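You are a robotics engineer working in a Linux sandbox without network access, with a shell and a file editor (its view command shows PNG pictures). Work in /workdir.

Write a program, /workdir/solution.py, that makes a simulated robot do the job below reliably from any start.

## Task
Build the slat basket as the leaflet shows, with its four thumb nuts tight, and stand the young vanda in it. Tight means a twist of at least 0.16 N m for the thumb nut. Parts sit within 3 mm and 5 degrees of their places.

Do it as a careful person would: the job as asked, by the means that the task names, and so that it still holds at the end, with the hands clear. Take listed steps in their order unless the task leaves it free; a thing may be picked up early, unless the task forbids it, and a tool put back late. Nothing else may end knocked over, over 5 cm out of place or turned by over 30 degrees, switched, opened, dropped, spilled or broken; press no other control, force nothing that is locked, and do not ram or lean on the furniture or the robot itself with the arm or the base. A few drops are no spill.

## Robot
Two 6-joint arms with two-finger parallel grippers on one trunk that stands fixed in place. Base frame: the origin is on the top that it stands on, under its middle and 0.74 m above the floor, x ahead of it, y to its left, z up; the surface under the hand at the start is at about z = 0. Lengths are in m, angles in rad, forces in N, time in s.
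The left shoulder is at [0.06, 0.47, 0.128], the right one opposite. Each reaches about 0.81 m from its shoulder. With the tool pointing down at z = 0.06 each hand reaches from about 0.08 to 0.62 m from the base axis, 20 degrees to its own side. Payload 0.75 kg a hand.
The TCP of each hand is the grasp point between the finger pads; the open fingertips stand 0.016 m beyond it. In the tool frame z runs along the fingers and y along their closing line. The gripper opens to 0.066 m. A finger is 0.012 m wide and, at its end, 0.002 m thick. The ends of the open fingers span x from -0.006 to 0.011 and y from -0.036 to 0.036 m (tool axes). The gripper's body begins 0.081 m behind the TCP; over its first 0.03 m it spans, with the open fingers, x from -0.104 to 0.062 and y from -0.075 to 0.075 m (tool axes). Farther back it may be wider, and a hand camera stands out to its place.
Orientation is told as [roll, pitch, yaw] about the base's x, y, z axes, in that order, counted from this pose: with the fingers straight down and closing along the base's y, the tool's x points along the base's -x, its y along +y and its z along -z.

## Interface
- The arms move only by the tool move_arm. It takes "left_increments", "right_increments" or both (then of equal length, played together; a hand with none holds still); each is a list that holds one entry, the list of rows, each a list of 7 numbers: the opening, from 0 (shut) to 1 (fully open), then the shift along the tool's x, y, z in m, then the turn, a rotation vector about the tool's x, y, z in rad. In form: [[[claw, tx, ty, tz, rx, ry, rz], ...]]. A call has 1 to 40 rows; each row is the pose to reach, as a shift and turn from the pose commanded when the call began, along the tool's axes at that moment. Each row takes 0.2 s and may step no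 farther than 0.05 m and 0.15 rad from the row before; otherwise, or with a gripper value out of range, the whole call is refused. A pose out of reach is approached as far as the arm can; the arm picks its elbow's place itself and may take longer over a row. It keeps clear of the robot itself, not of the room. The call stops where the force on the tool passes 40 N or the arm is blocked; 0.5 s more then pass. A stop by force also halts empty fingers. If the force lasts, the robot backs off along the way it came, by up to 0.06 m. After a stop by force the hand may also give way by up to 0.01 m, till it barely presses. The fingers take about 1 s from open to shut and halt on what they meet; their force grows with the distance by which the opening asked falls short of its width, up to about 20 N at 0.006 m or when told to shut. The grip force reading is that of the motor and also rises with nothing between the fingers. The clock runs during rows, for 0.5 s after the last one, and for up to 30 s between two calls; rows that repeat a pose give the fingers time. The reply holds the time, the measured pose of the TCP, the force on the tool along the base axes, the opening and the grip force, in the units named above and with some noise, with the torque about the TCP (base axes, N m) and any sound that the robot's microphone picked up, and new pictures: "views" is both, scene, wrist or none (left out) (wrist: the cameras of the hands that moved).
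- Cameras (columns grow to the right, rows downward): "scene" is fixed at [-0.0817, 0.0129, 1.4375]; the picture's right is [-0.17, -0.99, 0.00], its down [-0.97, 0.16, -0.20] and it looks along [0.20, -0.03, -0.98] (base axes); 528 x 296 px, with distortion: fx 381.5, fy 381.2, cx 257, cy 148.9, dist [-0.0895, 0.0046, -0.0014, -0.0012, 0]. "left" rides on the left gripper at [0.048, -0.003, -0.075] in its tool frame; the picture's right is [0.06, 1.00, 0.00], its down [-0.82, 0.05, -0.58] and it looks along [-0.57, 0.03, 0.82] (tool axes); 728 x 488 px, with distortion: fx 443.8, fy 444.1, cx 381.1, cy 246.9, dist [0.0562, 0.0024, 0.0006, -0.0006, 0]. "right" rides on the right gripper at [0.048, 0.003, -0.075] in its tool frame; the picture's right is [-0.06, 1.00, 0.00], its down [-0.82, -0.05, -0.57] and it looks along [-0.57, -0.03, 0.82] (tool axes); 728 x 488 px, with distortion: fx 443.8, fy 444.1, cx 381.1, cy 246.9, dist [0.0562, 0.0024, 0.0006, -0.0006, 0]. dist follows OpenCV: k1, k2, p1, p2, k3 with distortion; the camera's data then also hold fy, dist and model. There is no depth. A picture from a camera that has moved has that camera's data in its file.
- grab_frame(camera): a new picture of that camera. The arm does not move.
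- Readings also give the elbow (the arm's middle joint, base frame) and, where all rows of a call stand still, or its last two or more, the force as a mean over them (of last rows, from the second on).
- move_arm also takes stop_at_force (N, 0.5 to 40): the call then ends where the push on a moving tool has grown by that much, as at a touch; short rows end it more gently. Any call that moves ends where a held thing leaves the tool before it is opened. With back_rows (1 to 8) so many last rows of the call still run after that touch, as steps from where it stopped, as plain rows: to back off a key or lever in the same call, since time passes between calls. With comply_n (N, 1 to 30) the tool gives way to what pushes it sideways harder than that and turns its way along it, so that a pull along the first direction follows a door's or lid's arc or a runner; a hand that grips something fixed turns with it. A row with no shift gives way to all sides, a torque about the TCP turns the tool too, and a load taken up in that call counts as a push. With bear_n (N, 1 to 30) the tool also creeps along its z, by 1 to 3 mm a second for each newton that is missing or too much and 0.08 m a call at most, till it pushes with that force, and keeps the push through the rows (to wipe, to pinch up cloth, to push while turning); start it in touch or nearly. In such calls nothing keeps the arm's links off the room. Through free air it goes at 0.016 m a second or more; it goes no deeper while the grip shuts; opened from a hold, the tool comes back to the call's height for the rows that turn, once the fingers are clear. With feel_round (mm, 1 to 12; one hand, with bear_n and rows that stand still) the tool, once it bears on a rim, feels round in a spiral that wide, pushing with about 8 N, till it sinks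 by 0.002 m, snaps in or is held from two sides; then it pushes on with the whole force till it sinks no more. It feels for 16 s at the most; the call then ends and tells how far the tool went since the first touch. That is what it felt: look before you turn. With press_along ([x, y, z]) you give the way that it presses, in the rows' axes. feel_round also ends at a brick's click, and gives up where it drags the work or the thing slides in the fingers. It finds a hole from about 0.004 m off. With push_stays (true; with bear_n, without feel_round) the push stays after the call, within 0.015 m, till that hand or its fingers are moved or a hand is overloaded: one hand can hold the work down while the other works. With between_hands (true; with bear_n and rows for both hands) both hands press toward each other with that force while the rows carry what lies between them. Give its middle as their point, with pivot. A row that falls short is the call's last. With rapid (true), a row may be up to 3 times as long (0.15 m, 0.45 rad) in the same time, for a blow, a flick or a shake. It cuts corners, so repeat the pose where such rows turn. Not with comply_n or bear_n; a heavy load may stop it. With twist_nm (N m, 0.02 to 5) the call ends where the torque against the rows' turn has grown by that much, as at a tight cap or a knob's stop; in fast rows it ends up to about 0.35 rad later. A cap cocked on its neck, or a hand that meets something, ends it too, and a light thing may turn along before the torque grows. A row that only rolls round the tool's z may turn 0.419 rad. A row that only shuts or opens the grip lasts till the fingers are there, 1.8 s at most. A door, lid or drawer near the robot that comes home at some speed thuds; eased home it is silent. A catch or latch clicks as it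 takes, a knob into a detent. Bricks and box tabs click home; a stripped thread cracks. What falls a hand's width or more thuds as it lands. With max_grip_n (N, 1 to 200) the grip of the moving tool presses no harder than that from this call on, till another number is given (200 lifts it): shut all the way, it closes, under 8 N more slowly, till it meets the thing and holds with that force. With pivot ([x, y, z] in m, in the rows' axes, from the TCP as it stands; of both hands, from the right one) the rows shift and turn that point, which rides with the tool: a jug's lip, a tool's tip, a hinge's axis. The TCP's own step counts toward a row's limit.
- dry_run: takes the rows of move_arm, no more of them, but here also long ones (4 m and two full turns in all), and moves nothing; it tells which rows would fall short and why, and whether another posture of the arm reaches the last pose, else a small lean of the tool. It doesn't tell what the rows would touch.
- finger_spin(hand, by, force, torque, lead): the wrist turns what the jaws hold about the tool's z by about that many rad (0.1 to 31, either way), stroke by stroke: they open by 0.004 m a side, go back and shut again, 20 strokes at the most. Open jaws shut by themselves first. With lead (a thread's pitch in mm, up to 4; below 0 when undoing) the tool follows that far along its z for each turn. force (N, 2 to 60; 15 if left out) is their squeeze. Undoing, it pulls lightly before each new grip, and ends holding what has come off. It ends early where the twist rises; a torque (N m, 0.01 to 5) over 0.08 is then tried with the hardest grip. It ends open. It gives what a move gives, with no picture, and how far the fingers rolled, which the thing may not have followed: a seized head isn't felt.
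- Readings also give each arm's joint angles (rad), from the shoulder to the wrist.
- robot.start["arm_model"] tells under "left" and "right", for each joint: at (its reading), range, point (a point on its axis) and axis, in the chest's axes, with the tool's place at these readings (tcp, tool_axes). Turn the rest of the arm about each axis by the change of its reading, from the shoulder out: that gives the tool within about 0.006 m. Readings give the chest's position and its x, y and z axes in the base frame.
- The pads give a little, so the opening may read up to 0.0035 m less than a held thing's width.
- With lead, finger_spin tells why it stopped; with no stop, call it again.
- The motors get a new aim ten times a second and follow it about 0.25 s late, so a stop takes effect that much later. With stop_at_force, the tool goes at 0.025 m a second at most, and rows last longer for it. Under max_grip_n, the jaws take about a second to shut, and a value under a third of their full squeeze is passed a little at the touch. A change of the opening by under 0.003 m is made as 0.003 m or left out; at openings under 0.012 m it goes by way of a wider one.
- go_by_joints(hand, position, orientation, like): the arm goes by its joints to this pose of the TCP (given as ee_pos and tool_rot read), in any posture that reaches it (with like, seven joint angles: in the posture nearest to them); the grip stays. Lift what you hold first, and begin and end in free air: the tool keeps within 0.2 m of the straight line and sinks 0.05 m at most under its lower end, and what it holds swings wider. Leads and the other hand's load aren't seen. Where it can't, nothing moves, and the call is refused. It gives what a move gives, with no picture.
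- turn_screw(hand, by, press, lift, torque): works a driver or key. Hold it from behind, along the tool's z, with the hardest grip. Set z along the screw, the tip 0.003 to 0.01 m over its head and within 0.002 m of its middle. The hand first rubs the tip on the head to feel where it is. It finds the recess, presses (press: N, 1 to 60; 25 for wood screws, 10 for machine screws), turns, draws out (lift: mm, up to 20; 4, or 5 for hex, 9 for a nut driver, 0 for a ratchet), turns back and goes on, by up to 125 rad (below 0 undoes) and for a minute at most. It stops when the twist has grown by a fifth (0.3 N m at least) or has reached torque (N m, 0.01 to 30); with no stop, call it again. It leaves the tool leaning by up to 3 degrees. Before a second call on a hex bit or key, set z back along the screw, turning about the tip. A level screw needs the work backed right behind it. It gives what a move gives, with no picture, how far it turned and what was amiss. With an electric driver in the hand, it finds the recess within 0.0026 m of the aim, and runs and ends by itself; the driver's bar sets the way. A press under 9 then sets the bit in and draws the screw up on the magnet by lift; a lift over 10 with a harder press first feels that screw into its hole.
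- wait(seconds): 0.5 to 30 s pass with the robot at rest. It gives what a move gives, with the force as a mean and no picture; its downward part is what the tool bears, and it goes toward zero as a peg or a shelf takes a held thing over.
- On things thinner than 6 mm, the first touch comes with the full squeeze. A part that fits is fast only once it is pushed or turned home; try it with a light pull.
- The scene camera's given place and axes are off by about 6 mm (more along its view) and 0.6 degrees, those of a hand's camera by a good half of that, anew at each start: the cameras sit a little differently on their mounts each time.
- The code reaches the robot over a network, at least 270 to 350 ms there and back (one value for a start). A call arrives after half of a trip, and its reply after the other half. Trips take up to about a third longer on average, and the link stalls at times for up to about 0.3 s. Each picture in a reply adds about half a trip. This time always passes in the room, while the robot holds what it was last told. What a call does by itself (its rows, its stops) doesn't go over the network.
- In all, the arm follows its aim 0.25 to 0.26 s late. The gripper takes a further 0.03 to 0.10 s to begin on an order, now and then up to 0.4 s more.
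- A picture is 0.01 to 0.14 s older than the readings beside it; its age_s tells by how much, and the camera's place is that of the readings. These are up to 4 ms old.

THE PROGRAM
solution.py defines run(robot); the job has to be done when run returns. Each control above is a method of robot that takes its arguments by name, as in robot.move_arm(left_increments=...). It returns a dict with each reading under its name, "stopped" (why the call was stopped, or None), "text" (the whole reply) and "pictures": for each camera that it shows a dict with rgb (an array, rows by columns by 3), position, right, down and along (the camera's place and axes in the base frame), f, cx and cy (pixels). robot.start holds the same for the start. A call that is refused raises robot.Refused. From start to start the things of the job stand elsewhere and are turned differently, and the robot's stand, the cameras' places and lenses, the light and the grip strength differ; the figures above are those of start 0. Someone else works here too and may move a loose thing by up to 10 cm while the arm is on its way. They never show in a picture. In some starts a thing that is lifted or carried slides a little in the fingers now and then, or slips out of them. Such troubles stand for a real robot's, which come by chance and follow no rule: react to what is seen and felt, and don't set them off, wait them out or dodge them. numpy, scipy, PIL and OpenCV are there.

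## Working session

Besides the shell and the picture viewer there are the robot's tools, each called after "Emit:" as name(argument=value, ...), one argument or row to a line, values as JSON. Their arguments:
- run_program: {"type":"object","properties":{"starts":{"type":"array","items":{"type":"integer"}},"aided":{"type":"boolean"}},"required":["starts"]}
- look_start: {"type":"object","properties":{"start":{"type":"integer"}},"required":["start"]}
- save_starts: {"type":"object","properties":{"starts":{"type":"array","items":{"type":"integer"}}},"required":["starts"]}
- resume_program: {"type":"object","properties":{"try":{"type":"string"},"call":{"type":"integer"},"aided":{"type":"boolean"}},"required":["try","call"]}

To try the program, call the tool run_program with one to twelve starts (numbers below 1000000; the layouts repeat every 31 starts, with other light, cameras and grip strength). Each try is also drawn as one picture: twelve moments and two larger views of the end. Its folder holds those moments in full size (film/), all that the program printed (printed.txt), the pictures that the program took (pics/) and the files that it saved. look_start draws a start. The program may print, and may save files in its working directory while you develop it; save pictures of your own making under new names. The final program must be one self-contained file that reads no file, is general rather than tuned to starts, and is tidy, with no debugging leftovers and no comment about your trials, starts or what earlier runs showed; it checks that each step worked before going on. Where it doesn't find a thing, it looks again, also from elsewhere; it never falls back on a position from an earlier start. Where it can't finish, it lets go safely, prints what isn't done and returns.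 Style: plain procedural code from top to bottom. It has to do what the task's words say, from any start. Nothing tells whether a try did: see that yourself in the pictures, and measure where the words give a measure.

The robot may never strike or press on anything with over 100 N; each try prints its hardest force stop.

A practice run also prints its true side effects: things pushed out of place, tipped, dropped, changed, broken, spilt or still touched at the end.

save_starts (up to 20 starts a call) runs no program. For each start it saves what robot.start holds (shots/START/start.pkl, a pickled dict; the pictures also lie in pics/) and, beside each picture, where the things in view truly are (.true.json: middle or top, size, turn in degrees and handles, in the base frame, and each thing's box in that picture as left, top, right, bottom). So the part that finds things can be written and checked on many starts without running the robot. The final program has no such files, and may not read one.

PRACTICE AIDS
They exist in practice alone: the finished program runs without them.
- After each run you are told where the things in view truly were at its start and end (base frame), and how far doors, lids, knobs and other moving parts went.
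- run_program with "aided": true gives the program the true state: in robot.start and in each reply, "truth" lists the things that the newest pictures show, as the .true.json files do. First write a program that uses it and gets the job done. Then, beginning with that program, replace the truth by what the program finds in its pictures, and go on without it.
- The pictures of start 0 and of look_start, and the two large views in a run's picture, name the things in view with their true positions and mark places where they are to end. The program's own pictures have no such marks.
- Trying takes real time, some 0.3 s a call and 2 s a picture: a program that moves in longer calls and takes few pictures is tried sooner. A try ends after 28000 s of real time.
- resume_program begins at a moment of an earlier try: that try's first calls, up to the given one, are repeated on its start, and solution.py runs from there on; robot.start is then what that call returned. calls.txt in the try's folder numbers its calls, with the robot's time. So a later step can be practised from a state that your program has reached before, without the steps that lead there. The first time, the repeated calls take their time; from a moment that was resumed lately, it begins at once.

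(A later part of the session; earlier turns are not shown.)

```bash
cd /workdir; python3 -c "import matplotlib; print(matplotlib.__version__)"; cat > tmp/lay.py <<'E'
import json,numpy as np,cv2
S=300
W=np.full((6*230,6*330,3),255,np.uint8)
col={'dark slat':(0,0,120),'pale slat':(0,160,230),'hanger strap':(120,120,120),'young vanda':(0,160,0),'thumb nut':(255,0,0)}
allt=[]
for s in range(31):
    im=np.full((230,330,3),255,np.uint8)
    f=lambda x,y:(int(165-y*S),int(210-x*S))
    seen=[]
    for c in ['scene','left','right']:
        for t in json.load(open(f'shots/{s}/pics/000_{c}.true.json'))['things']:
            if t['centre'] in [u['centre'] for u in seen]: continue
            seen.append(t)
    for t in seen:
        x,y,_=t['centre']; a=np.radians(t['yaw']); l,w,_=t['size']
        P=[f(x+i*l/2*np.cos(a)-j*w/2*np.sin(a),y+i*l/2*np.sin(a)+j*w/2*np.cos(a)) for i,j in [(1,1),(1,-1),(-1,-1),(-1,1)]]
        cv2.fillPoly(im,[np.array(P)],col.get(t['name'],(255,0,255)))
        allt.append((s,t))
    for y in (.47,-.47): cv2.circle(im,f(.06,y),int(.09*S),(0,0,0),1)
    cv2.circle(im,f(0,0),10,(0,0,0),1)
    cv2.putText(im,str(s),(5,15),0,.5,(0,0,0)); cv2.rectangle(im,(0,0),(329,229),(0,0,0))
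    W[s//6*230:s//6*230+230,s%6*330:s%6*330+330]=im
cv2.imwrite('tmp/a.png',W)
for n in set(t['name'] for s,t in allt):
    C=np.array([t['centre'] for s,t in allt if t['name']==n]); print(n,C.min(0),C.max(0),set(tuple(t['size']) for s,t in allt if t['name']==n), set(t['tilt'] for s,t in allt if t['name']==n))
for s,t in allt:
    if t['name']=='young vanda': print(s,t['centre'],t['yaw'],t['size'], t.keys())
E
python3 tmp/lay.py
```

```text
pale slat [ 0.006 -0.476  0.007] [0.587 0.509 0.007] {(0.15, 0.016, 0.014)} {0}
thumb nut [-0.043 -0.155  0.006] [0.51  0.36  0.006] {(0.023, 0.023, 0.012)} {0}
young vanda [ 0.295 -0.53   0.1  ] [ 0.578 -0.197  0.1  ] {(0.158, 0.058, 0.199)} {0}
hanger strap [ 0.022 -0.486  0.03 ] [0.569 0.451 0.03 ] {(0.15, 0.016, 0.061)} {0}
dark slat [ 0.063 -0.465  0.007] [0.605 0.557 0.007] {(0.15, 0.016, 0.014)} {0}
0 [0.295, -0.412, 0.1] -68.0 [0.158, 0.058, 0.199] dict_keys(['name', 'centre', 'size', 'yaw', 'tilt', 'foot_top_z', 'box'])
1 [0.486, -0.393, 0.1] -159.0 [0.158, 0.058, 0.199] dict_keys(['name', 'centre', 'size', 'yaw', 'tilt', 'foot_top_z', 'box'])
2 [0.536, -0.375, 0.1] 96.0 [0.158, 0.058, 0.199] dict_keys(['name', 'centre', 'size', 'yaw', 'tilt', 'foot_top_z', 'box'])
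3 [0.574, -0.287, 0.1] 73.0 [0.158, 0.058, 0.199] dict_keys(['name', 'centre', 'size', 'yaw', 'tilt', 'foot_top_z', 'box'])
4 [0.514, -0.281, 0.1] -54.0 [0.158, 0.058, 0.199] dict_keys(['name', 'centre', 'size', 'yaw', 'tilt', 'foot_top_z', 'box'])
5 [0.408, -0.485, 0.1] -91.0 [0.158, 0.058, 0.199] dict_keys(['name', 'centre', 'size', 'yaw', 'tilt', 'foot_top_z', 'box'])
6 [0.397, -0.351, 0.1] 32.0 [0.158, 0.058, 0.199] dict_keys(['name', 'centre', 'size', 'yaw', 'tilt', 'foot_top_z', 'box'])
7 [0.476, -0.452, 0.1] 64.0 [0.158, 0.058, 0.199] dict_keys(['name', 'centre', 'size', 'yaw', 'tilt', 'foot_top_z', 'box'])
8 [0.578, -0.329, 0.1] 85.0 [0.158, 0.058, 0.199] dict_keys(['name', 'centre', 'size', 'yaw', 'tilt', 'foot_top_z', 'box'])
9 [0.516, -0.436, 0.1] -137.0 [0.158, 0.058, 0.199] dict_keys(['name', 'centre', 'size', 'yaw', 'tilt', 'foot_top_z', 'box'])
10 [0.487, -0.375, 0.1] -37.0 [0.158, 0.058, 0.199] dict_keys(['name', 'centre', 'size', 'yaw', 'tilt', 'foot_top_z', 'box'])
11 [0.444, -0.317, 0.1] 0.0 [0.158, 0.058, 0.199] dict_keys(['name', 'centre', 'size', 'yaw', 'tilt', 'foot_top_z'])
12 [0.473, -0.229, 0.1] 11.0 [0.158, 0.058, 0.199] dict_keys(['name', 'centre', 'size', 'yaw', 'tilt', 'foot_top_z', 'box'])
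13 [0.559, -0.197, 0.1] 0.0 [0.158, 0.058, 0.199] dict_keys(['name', 'centre', 'size', 'yaw', 'tilt', 'foot_top_z', 'box'])
14 [0.529, -0.273, 0.1] 0.0 [0.158, 0.058, 0.199] dict_keys(['name', 'centre', 'size', 'yaw', 'tilt', 'foot_top_z', 'box'])
15 [0.336, -0.47, 0.1] -31.0 [0.158, 0.058, 0.199] dict_keys(['name', 'centre', 'size', 'yaw', 'tilt', 'foot_top_z', 'box'])
16 [0.447, -0.445, 0.1] 45.0 [0.158, 0.058, 0.199] dict_keys(['name', 'centre', 'size', 'yaw', 'tilt', 'foot_top_z', 'box'])
17 [0.55, -0.369, 0.1] -52.0 [0.158, 0.058, 0.199] dict_keys(['name', 'centre', 'size', 'yaw', 'tilt', 'foot_top_z', 'box'])
18 [0.473, -0.287, 0.1] 2.0 [0.158, 0.058, 0.199] dict_keys(['name', 'centre', 'size', 'yaw', 'tilt', 'foot_top_z', 'box'])
19 [0.346, -0.395, 0.1] 151.0 [0.158, 0.058, 0.199] dict_keys(['name', 'centre', 'size', 'yaw', 'tilt', 'foot_top_z', 'box'])
20 [0.323, -0.366, 0.1] -147.0 [0.158, 0.058, 0.199] dict_keys(['name', 'centre', 'size', 'yaw', 'tilt', 'foot_top_z', 'box'])
21 [0.471, -0.294, 0.1] -173.0 [0.158, 0.058, 0.199] dict_keys(['name', 'centre', 'size', 'yaw', 'tilt', 'foot_top_z', 'box'])
22 [0.469, -0.278, 0.1] 175.0 [0.158, 0.058, 0.199] dict_keys(['name', 'centre', 'size', 'yaw', 'tilt', 'foot_top_z', 'box'])
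23 [0.554, -0.3, 0.1] 34.0 [0.158, 0.058, 0.199] dict_keys(['name', 'centre', 'size', 'yaw', 'tilt', 'foot_top_z', 'box'])
24 [0.555, -0.411, 0.1] -9.0 [0.158, 0.058, 0.199] dict_keys(['name', 'centre', 'size', 'yaw', 'tilt', 'foot_top_z', 'box'])
25 [0.485, -0.351, 0.1] -137.0 [0.158, 0.058, 0.199] dict_keys(['name', 'centre', 'size', 'yaw', 'tilt', 'foot_top_z', 'box'])
26 [0.537, -0.383, 0.1] 6.0 [0.158, 0.058, 0.199] dict_keys(['name', 'centre', 'size', 'yaw', 'tilt', 'foot_top_z', 'box'])
27 [0.471, -0.388, 0.1] 4.0 [0.158, 0.058, 0.199] dict_keys(['name', 'centre', 'size', 'yaw', 'tilt', 'foot_top_z', 'box'])
28 [0.329, -0.53, 0.1] -88.0 [0.158, 0.058, 0.199] dict_keys(['name', 'centre', 'size', 'yaw', 'tilt', 'foot_top_z', 'box'])
29 [0.423, -0.405, 0.1] -115.0 [0.158, 0.058, 0.199] dict_keys(['name', 'centre', 'size', 'yaw', 'tilt', 'foot_top_z', 'box'])
30 [0.459, -0.285, 0.1] 163.0 [0.158, 0.058, 0.199] dict_keys(['name', 'centre', 'size', 'yaw', 'tilt', 'foot_top_z', 'box'])Traceback (most recent call last):
  File "<string>", line 1, in <module>
    import matplotlib; print(matplotlib.__version__)
    ^^^^^^^^^^^^^^^^^
ModuleNotFoundError: No module named 'matplotlib'
```

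View /workdir/tmp/a.png

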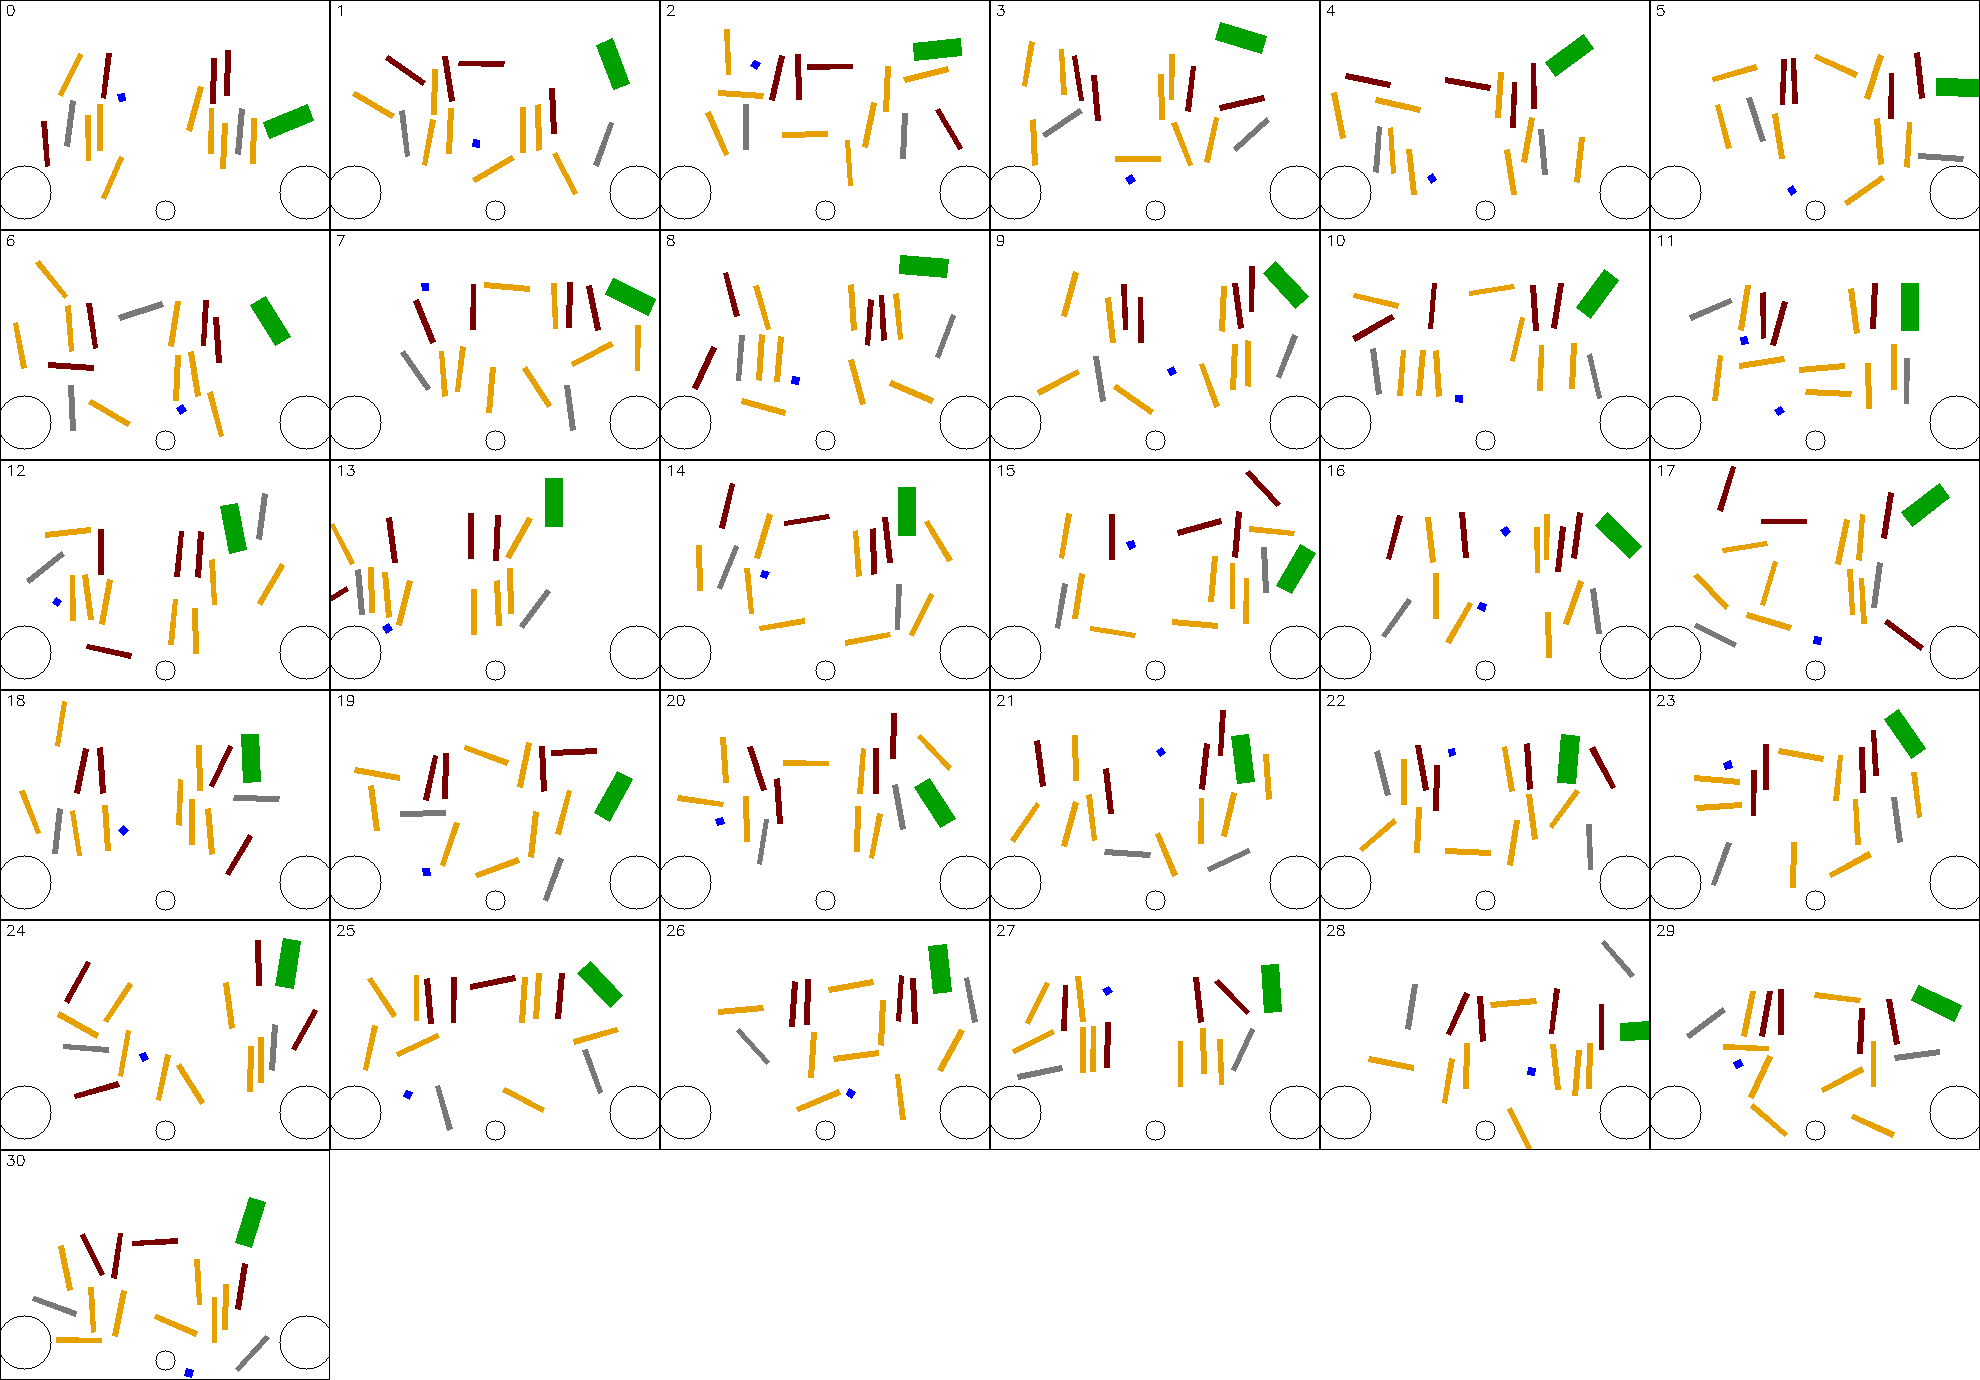

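```bash
cd /workdir; python3 -c "
from PIL import Image
import numpy as np
for nm,rg in (('a',range(13,22)),('b',range(22,31))):
    ims=[Image.open(f'shots/{i}/pics/000_scene.png').resize((660,370),Image.BICUBIC) for i in rg]
    W=Image.new('RGB',(660*3,370*3))
    for k,i in enumerate(ims): W.paste(i,((k%3)*660,(k//3)*370))
    W.save(f'tmp/{nm}.png')
"
```

```text
(no output)
```

View /workdir/tmp/a.png

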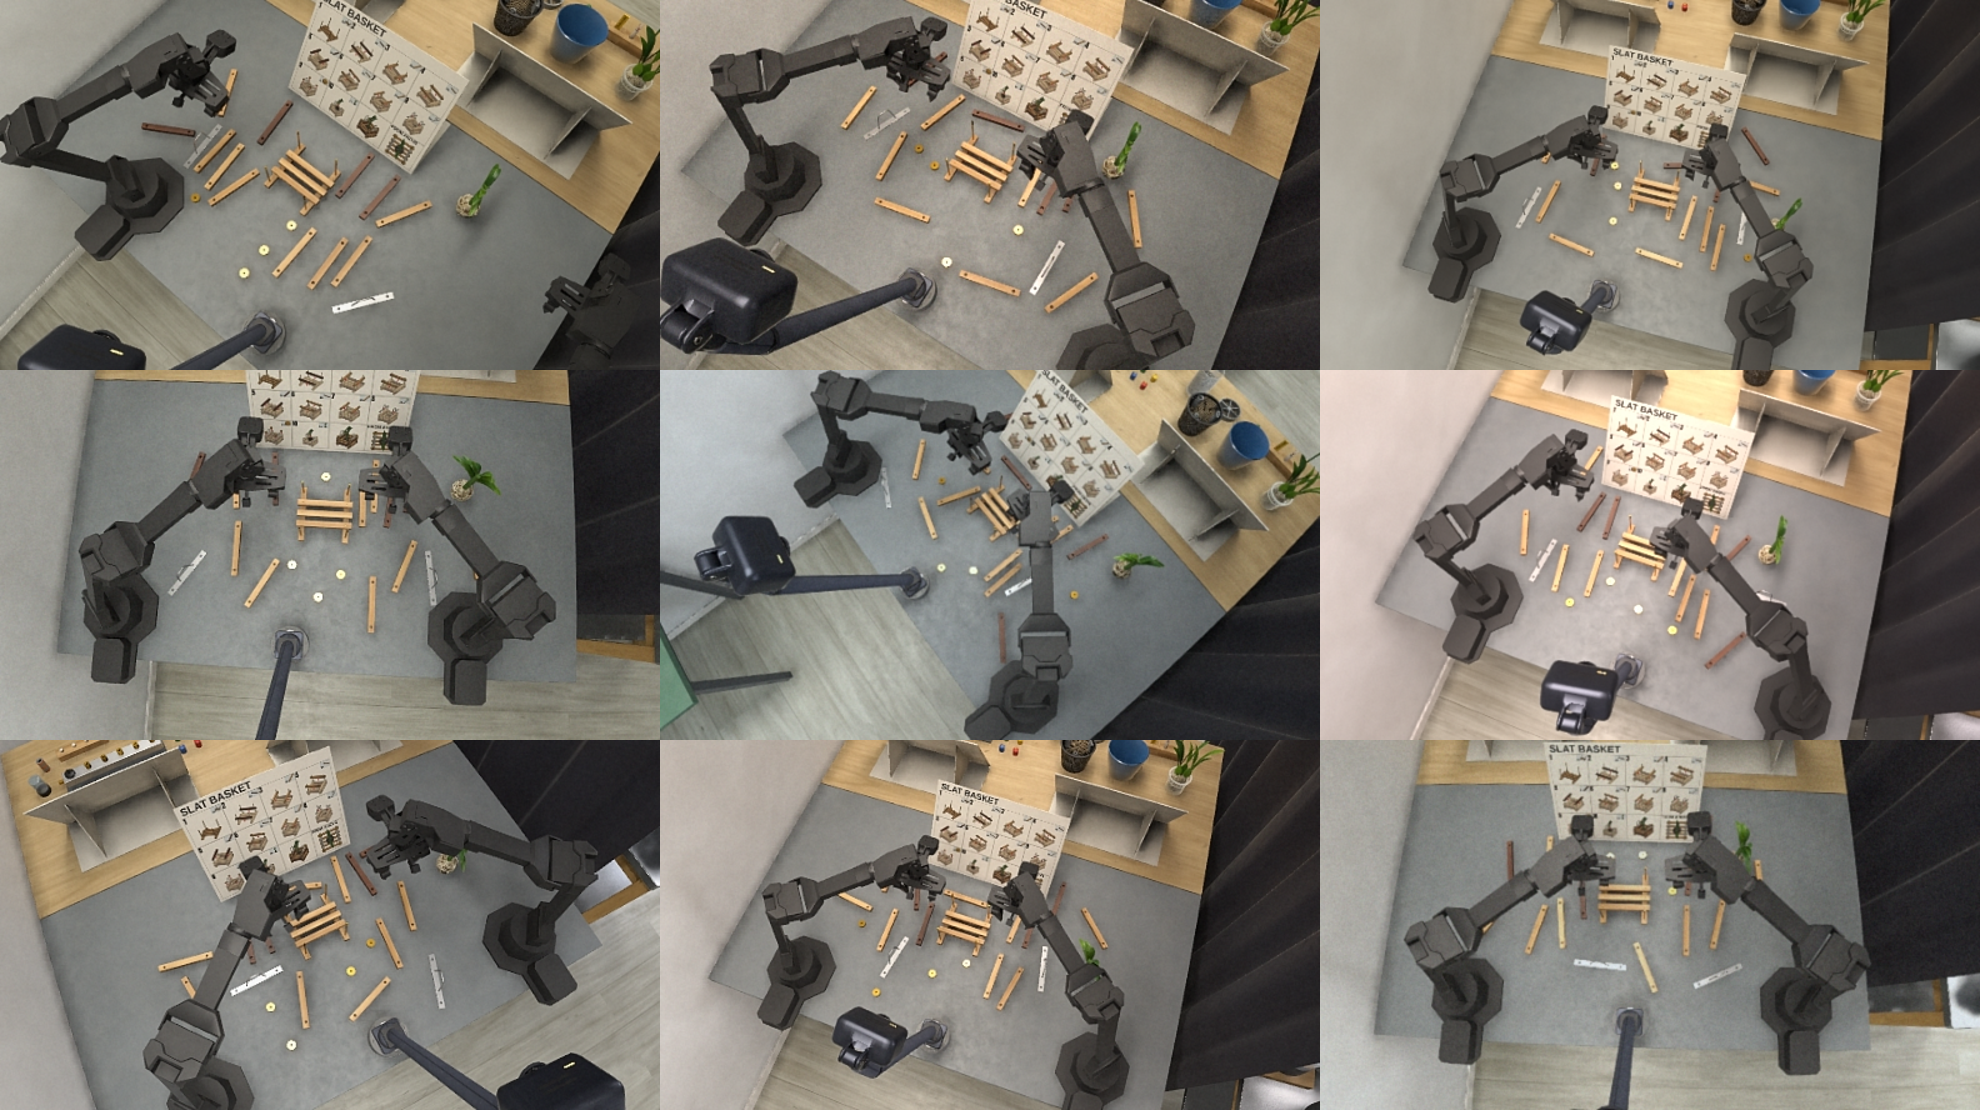

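View /workdir/tmp/b.png

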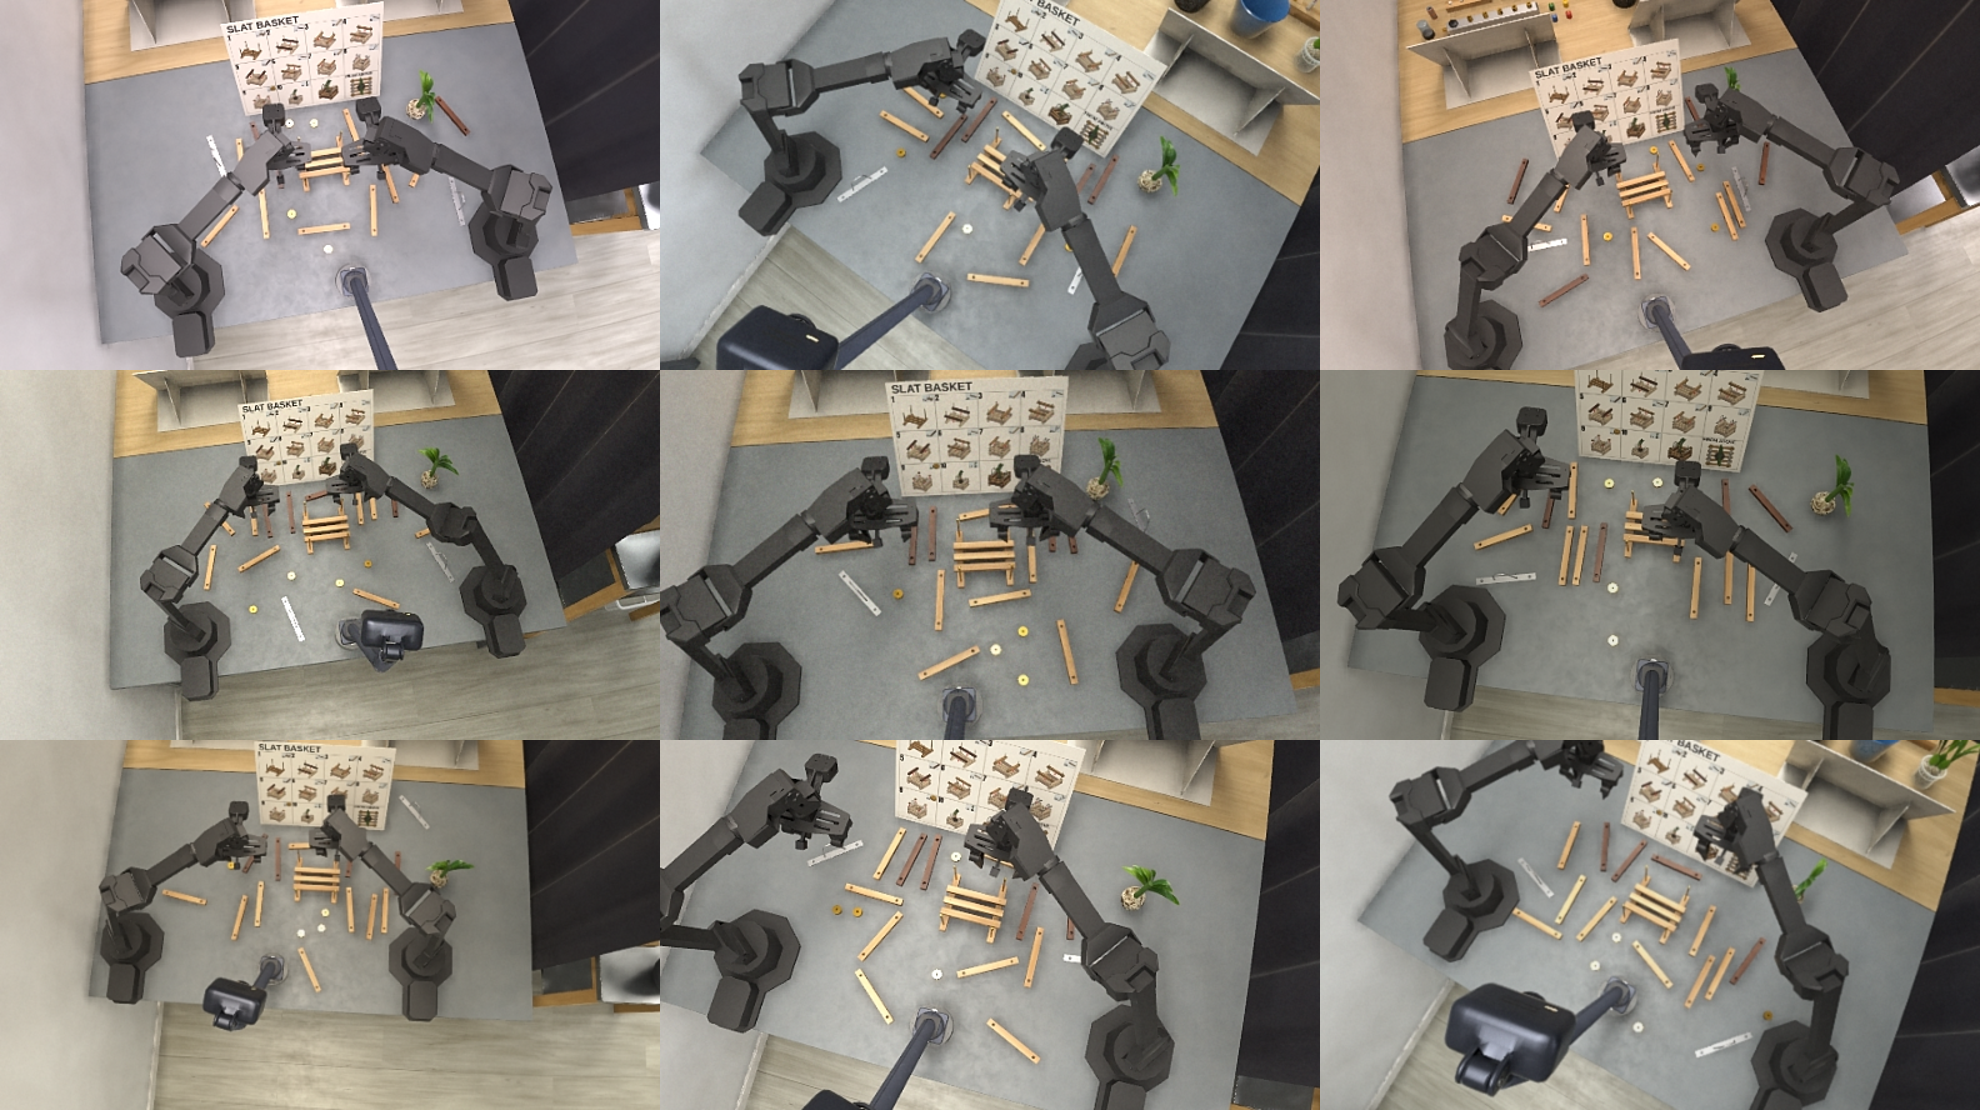

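```bash
cd /workdir; cat > solution.py <<'E'
import os, sys, time
import numpy as np
from scipy.spatial.transform import Rotation as Rot
R0=np.diag([-1.,1,-1])
def rot(rpy): return Rot.from_euler('xyz',rpy).as_matrix()@R0
def run(robot):
    print(os.getcwd(), os.listdir('.'), sys.version, os.path.exists('/workdir/shots'), os.cpu_count())
    print([a for a in dir(robot) if not a.startswith('_')])
    r=robot.start
    cmd={h:(np.array(r[h+'_ee_pos']),rot(r[h+'_tool_rot'])) for h in('left','right')}
    def go(h,p,rpy,g=1.,views=None):
        p0,Ra=cmd[h]; R=rot(rpy); d=Ra.T@(np.array(p)-p0); w=Rot.from_matrix(Ra.T@R).as_rotvec()
        n=int(max(np.linalg.norm(d)/.03,np.linalg.norm(w)/.12))+1
        rows=[[g,*(d*k/n),*(w*k/n)] for k in range(1,n+1)]
        kw={h+'_increments':[rows]}
        if views: kw['views']=views
        t=time.time()
        r=robot.move_arm(**kw)
        cmd[h]=(np.array(p),R)
        print('GO',h,p,rpy,'err',np.round(np.array(r[h+'_ee_pos'])-p,4),np.round(np.array(r[h+'_tool_rot'])-rpy,3),r['t'],r['stopped'],time.time()-t)
        return r
    r=go('right',[.3,-.3,.3],[0,0,0]); print(r['text']); print(r.keys())
    for y in (.15,.06,-.03):
        r=go('left',[.47,y,.29],[0,-.55,0],views='wrist')
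        r=go('left',[.47,y,.19],[0,-.55,0],views='wrist')
    print(r['text'])
    r=go('left',[.3,.3,.3],[0,0,0])
    for y in (-.15,-.06):
        r=go('right',[.47,y,.29],[0,-.55,0],views='wrist')
        r=go('right',[.47,y,.19],[0,-.55,0],views='wrist')
    r=go('right',[.3,-.3,.3],[0,0,0],views='both')
E
```

```text
(no output)
```

Emit:
run_program(
  starts=[0],
  aided=true,
)

```text
start 0: the program ran to its end; ended at 29 s after 13 calls; force stops 0; side effects: none; picture: runs/004_start0/film.png
truly, at the start (base frame, m): dark slat middle [0.456, -0.209, 0.007], turned -1.0 degrees; dark slat middle [0.429, -0.162, 0.007], turned -1.0 degrees; pale slat middle [0.45, 0.315, 0.007], turned 154.0 degrees; pale slat middle [0.275, 0.216, 0.007], turned 0.0 degrees; pale slat middle [0.337, -0.1, 0.007], turned -16.0 degrees; pale slat middle [0.263, -0.154, 0.007], turned -1.0 degrees; dark slat middle [0.447, 0.196, 0.007], turned -7.0 degrees; dark slat middle [0.221, 0.398, 0.007], turned -175.0 degrees; pale slat middle [0.107, 0.175, 0.007], turned 157.0 degrees; pale slat middle [0.23, -0.295, 0.007], turned 178.0 degrees; pale slat middle [0.214, -0.197, 0.007], turned -3.0 degrees; pale slat middle [0.24, 0.256, 0.007], turned 1.0 degrees; hanger strap middle [0.288, 0.316, 0.03], turned -8.0 degrees; hanger strap middle [0.262, -0.249, 0.03], turned 175.0 degrees; young vanda middle [0.295, -0.412, 0.1], turned -68.0 degrees; thumb nut middle [0.375, 0.144, 0.006], turned -80.0 degrees
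truly, at the end (base frame, m): dark slat middle [0.456, -0.209, 0.007], turned -1.0 degrees; dark slat middle [0.429, -0.162, 0.007], turned -1.0 degrees; pale slat middle [0.45, 0.315, 0.007], turned 154.0 degrees; pale slat middle [0.275, 0.216, 0.007], turned 0.0 degrees; pale slat middle [0.337, -0.1, 0.007], turned -16.0 degrees; pale slat middle [0.263, -0.154, 0.007], turned -1.0 degrees; dark slat middle [0.447, 0.196, 0.007], turned -7.0 degrees; dark slat middle [0.221, 0.398, 0.007], turned -175.0 degrees; pale slat middle [0.107, 0.175, 0.007], turned 157.0 degrees; pale slat middle [0.23, -0.295, 0.007], turned 178.0 degrees; pale slat middle [0.214, -0.197, 0.007], turned -3.0 degrees; pale slat middle [0.24, 0.256, 0.007], turned 1.0 degrees; hanger strap middle [0.288, 0.316, 0.03], turned -8.0 degrees; hanger strap middle [0.262, -0.249, 0.03], turned 175.0 degrees; young vanda middle [0.295, -0.412, 0.1], turned -68.0 degrees; thumb nut middle [0.375, 0.144, 0.006], turned -80.0 degrees
oint angles', 'left_elbow', 'right_ee_pos', 'right_tool_rot', 'right_force', 'right_moment', 'right_grip_width', 'right_gripper_force', 'right_joint angles', 'right_elbow', "right joints allow a turn about the tool's z of", 'chest position', 'chest axes', 'truth', 'pictures'])
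GO left [0.47, 0.15, 0.29] [0, -0.55, 0] err [-0.0036  0.0027 -0.0006] [0.    0.014 0.002] 4.1 None 4.384755373001099
GO left [0.47, 0.15, 0.19] [0, -0.55, 0] err [ 0.0012 -0.0017  0.001 ] [-0.002  0.004  0.   ] 5.9 None 2.671781301498413
GO left [0.47, 0.06, 0.29] [0, -0.55, 0] err [-0.0014  0.0027 -0.0033] [-0.002  0.     0.   ] 8.0 None 3.5885825157165527
GO left [0.47, 0.06, 0.19] [0, -0.55, 0] err [-0.001   0.0012 -0.016 ] [ 0.023  0.018 -0.012] 10.0 None 2.644317626953125
GO left [0.47, -0.03, 0.29] [0, -0.55, 0] err [-0.0028  0.0532 -0.0577] [-0.002  0.002  0.   ] 11.6 None 2.7181520462036133
GO left [0.47, -0.03, 0.19] [0, -0.55, 0] err [-0.0032  0.0531 -0.0708] [ 0.023  0.016 -0.014] 13.6 None 3.046820640563965
t: 13.6
left_ee_pos: [0.4668, 0.0231, 0.1192]
left_tool_rot: [0.023, -0.534, -0.014]
left_force: [11.0, -17.2, 1.0]
left_moment: [0.13, 0.17, 0.1]
left_grip_width: 0.066
left_gripper_force: 0.0
left_joint angles: [0.976, 0.731, 0.0, 0.909, -0.473, 1.234, 1.065]
left_elbow: [0.1971, 0.268, 0.3121]
right_ee_pos: [0.3025, -0.2996, 0.2984]
right_tool_rot: [0.002, 0.007, -0.004]
right_force: [4.1, 2.9, 1.4]
right_moment: [0.04, -0.18, 0.01]
right_grip_width: 0.066
right_gripper_force: 0.1
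right_joint angles: [0.609, -0.183, 0.0, 1.538, 0.007, 1.791, 0.613]
right_elbow: [0.0631, -0.468, 0.4339]
left joints allow a turn about the tool's z of: [4.014, -1.92]
chest position: [-0.0, -0.0002, 0.128]
chest axes: [[1.0, 0.0, 0.0], [0.0, 1.0, 0.0], [0.0, 0.0, 1.0]]
GO left [0.3, 0.3, 0.3] [0, 0, 0] err [ 0.0005  0.0523 -0.0591] [-0.007 -0.009 -0.002] 17.1 None 3.319819211959839
GO right [0.47, -0.15, 0.29] [0, -0.55, 0] err [-0.0023 -0.0032  0.001 ] [ 0.002  0.012 -0.003] 19.7 None 4.387201547622681
GO right [0.47, -0.15, 0.19] [0, -0.55, 0] err [ 0.0008  0.0014 -0.0037] [ 0.     0.011 -0.002] 21.4 None 2.928567886352539
GO right [0.47, -0.06, 0.29] [0, -0.55, 0] err [-0.0003 -0.0045 -0.0023] [ 0.007  0.004 -0.003] 23.8 None 3.4063682556152344
GO right [0.47, -0.06, 0.19] [0, -0.55, 0] err [ 0.0001 -0.0026 -0.0156] [-0.017  0.02   0.007] 25.7 None 3.0278565883636475
GO right [0.3, -0.3, 0.3] [0, 0, 0] err [ 0.0032 -0.002  -0.006 ] [ 0.005 -0.005 -0.004] 28.9 None 5.062977075576782
```

```bash
cd /workdir; ls runs/004_start0 runs/004_start0/*/; head -40 runs/004_start0/printed.txt; cat runs/004_start0/calls.txt
```

```text
runs/004_start0:
calls.txt
film
film.png
pics
printed.txt
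solution.py

runs/004_start0/film/:
00_0s.png
01_6s.png
02_6s.png
03_12s.png
04_12s.png
05_17s.png
06_17s.png
07_24s.png
08_24s.png
09_29s.png
10_29s.png
11_29s.png

runs/004_start0/pics/:
000_left.json
000_left.png
000_right.json
000_right.png
000_scene.json
000_scene.png
002_left.json
002_left.png
003_left.json
003_left.png
005_left.json
005_left.png
006_left.json
006_left.png
007_left.json
007_left.png
009_left.json
009_left.png
012_right.json
012_right.png
013_right.json
013_right.png
014_right.json
014_right.png
016_right.json
016_right.png
017_right.json
017_right.png
017_scene.json
017_scene.png
/workdir/runs/004_start0 ['.link', 'solution.py', 'printed.txt', 'pics'] 3.13.15 (main, Aug  5 2026, 12:25:43) [GCC 15.3.0] True 2
['Refused', 'start']
GO right [0.3, -0.3, 0.3] [0, 0, 0] err [ 0.0039  0.0011 -0.0012] [ 0.004  0.002 -0.005] 2.1 None 2.3850345611572266
t: 2.1
left_ee_pos: [0.3238, 0.14, 0.2202]
left_tool_rot: [0.01, 0.009, -0.005]
left_force: [1.8, -2.7, 0.5]
left_moment: [0.07, 0.02, 0.0]
left_grip_width: 0.066
left_gripper_force: 0.1
left_joint angles: [0.897, 0.227, 0.0, 1.3, 0.0, 1.628, 0.89]
left_elbow: [0.138, 0.372, 0.407]
right_ee_pos: [0.3039, -0.2989, 0.2988]
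right_tool_rot: [0.004, 0.002, -0.005]
right_force: [7.0, 4.7, 4.5]
right_moment: [0.13, -0.23, -0.06]
right_grip_width: 0.066
right_gripper_force: 0.0
right_joint angles: [0.609, -0.18, 0.0, 1.532, 0.005, 1.789, 0.614]
right_elbow: [0.0639, -0.467, 0.4341]
right joints allow a turn about the tool's z of: [2.443, -3.665]
chest position: [-0.0, -0.0002, 0.128]
chest axes: [[1.0, 0.0, 0.0], [0.0, 1.0, 0.0], [0.0, 0.0, 1.0]]
dict_keys(['stopped', 'text', 't', 'left_ee_pos', 'left_tool_rot', 'left_force', 'left_moment', 'left_grip_width', 'left_gripper_force', 'left_joint angles', 'left_elbow', 'right_ee_pos', 'right_tool_rot', 'right_force', 'right_moment', 'right_grip_width', 'right_gripper_force', 'right_joint angles', 'right_elbow', "right joints allow a turn about the tool's z of", 'chest position', 'chest axes', 'truth', 'pictures'])
GO left [0.47, 0.15, 0.29] [0, -0.55, 0] err [-0.0036  0.0027 -0.0006] [0.    0.014 0.002] 4.1 None 4.384755373001099
GO left [0.47, 0.15, 0.19] [0, -0.55, 0] err [ 0.0012 -0.0017  0.001 ] [-0.002  0.004  0.   ] 5.9 None 2.671781301498413
GO left [0.47, 0.06, 0.29] [0, -0.55, 0] err [-0.0014  0.0027 -0.0033] [-0.002  0.     0.   ] 8.0 None 3.5885825157165527
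GO left [0.47, 0.06, 0.19] [0, -0.55, 0] err [-0.001   0.0012 -0.016 ] [ 0.023  0.018 -0.012] 10.0 None 2.644317626953125
GO left [0.47, -0.03, 0.29] [0, -0.55, 0] err [-0.0028  0.0532 -0.0577] [-0.002  0.002  0.   ] 11.6 None 2.7181520462036133
GO left [0.47, -0.03, 0.19] [0, -0.55, 0] err [-0.0032  0.0531 -0.0708] [ 0.023  0.016 -0.014] 13.6 None 3.046820640563965
t: 13.6
left_ee_pos: [0.4668, 0.0231, 0.1192]
left_tool_rot: [0.023, -0.534, -0.014]
left_force: [11.0, -17.2, 1.0]
left_moment: [0.13, 0.17, 0.1]
left_grip_width: 0.066
left_gripper_force: 0.0
left_joint angles: [0.976, 0.731, 0.0, 0.909, -0.473, 1.234, 1.065]
left_elbow: [0.1971, 0.268, 0.3121]
right_ee_pos: [0.3025, -0.2996, 0.2984]
1 2.1 s move_arm
2 4.1 s move_arm
3 5.9 s move_arm
4 8.0 s move_arm
5 10.0 s move_arm
6 11.6 s move_arm
7 13.6 s move_arm
8 17.1 s move_arm
9 19.7 s move_arm
10 21.4 s move_arm
11 23.8 s move_arm
12 25.7 s move_arm
13 28.9 s move_arm
```

View /workdir/runs/004_start0/film.png

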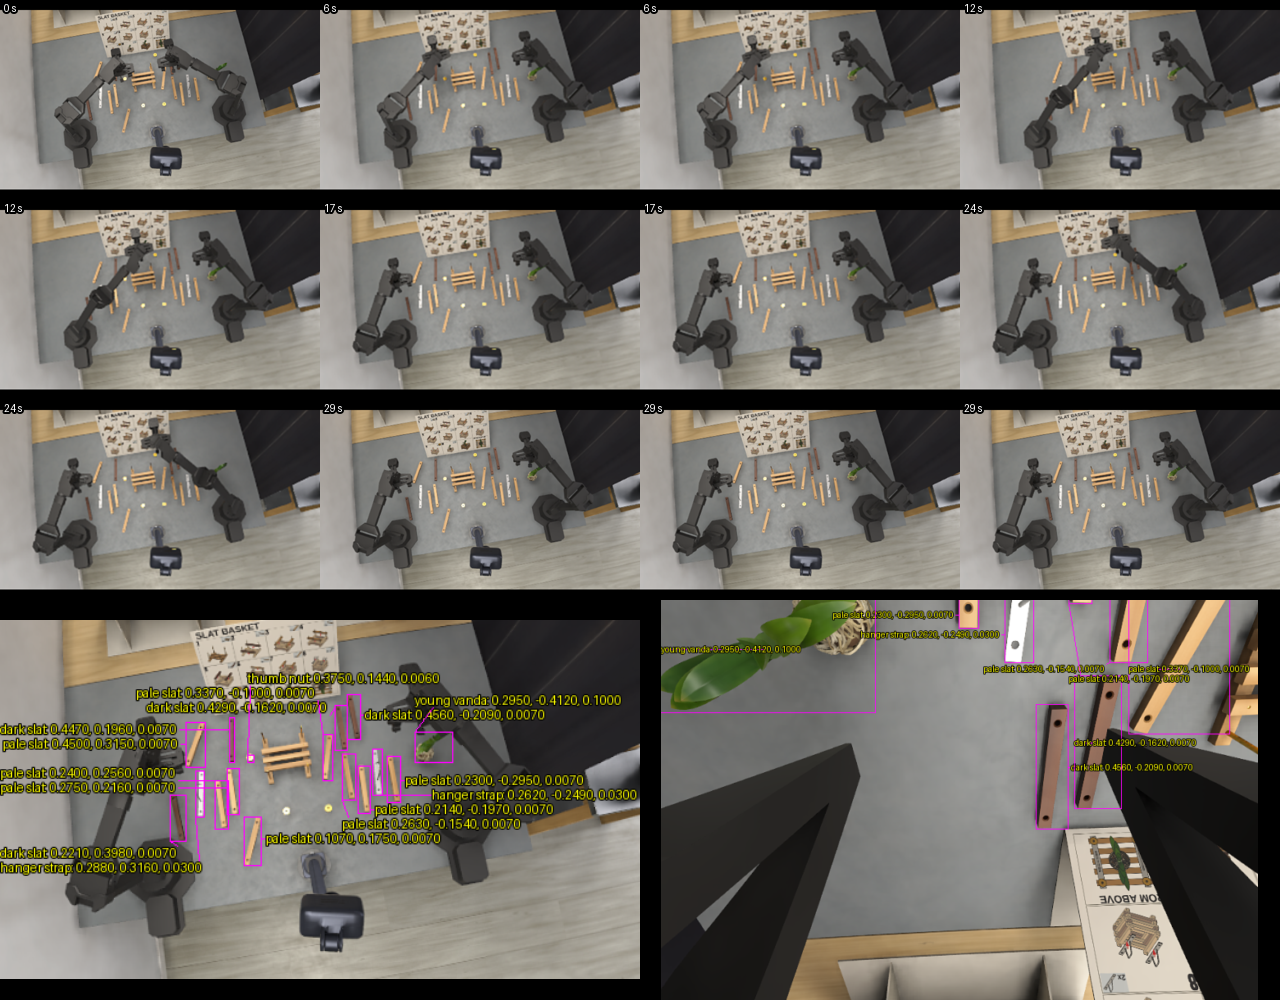

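```bash
cd /workdir; python3 -c "
from PIL import Image
fs=['002_left','003_left','005_left','006_left','007_left','009_left','012_right','013_right','014_right','016_right']
ims=[Image.open(f'runs/004_start0/pics/{f}.png').rotate(180) for f in fs]
W=Image.new('RGB',(728*2,488*3))
for k,i in enumerate(ims[:6]): W.paste(i,((k%2)*728,(k//2)*488))
W.save('tmp/a.png')
W=Image.new('RGB',(728*2,488*2))
for k,i in enumerate(ims[6:]): W.paste(i,((k%2)*728,(k//2)*488))
W.save('tmp/b.png')
"
```

```text
(no output)
```

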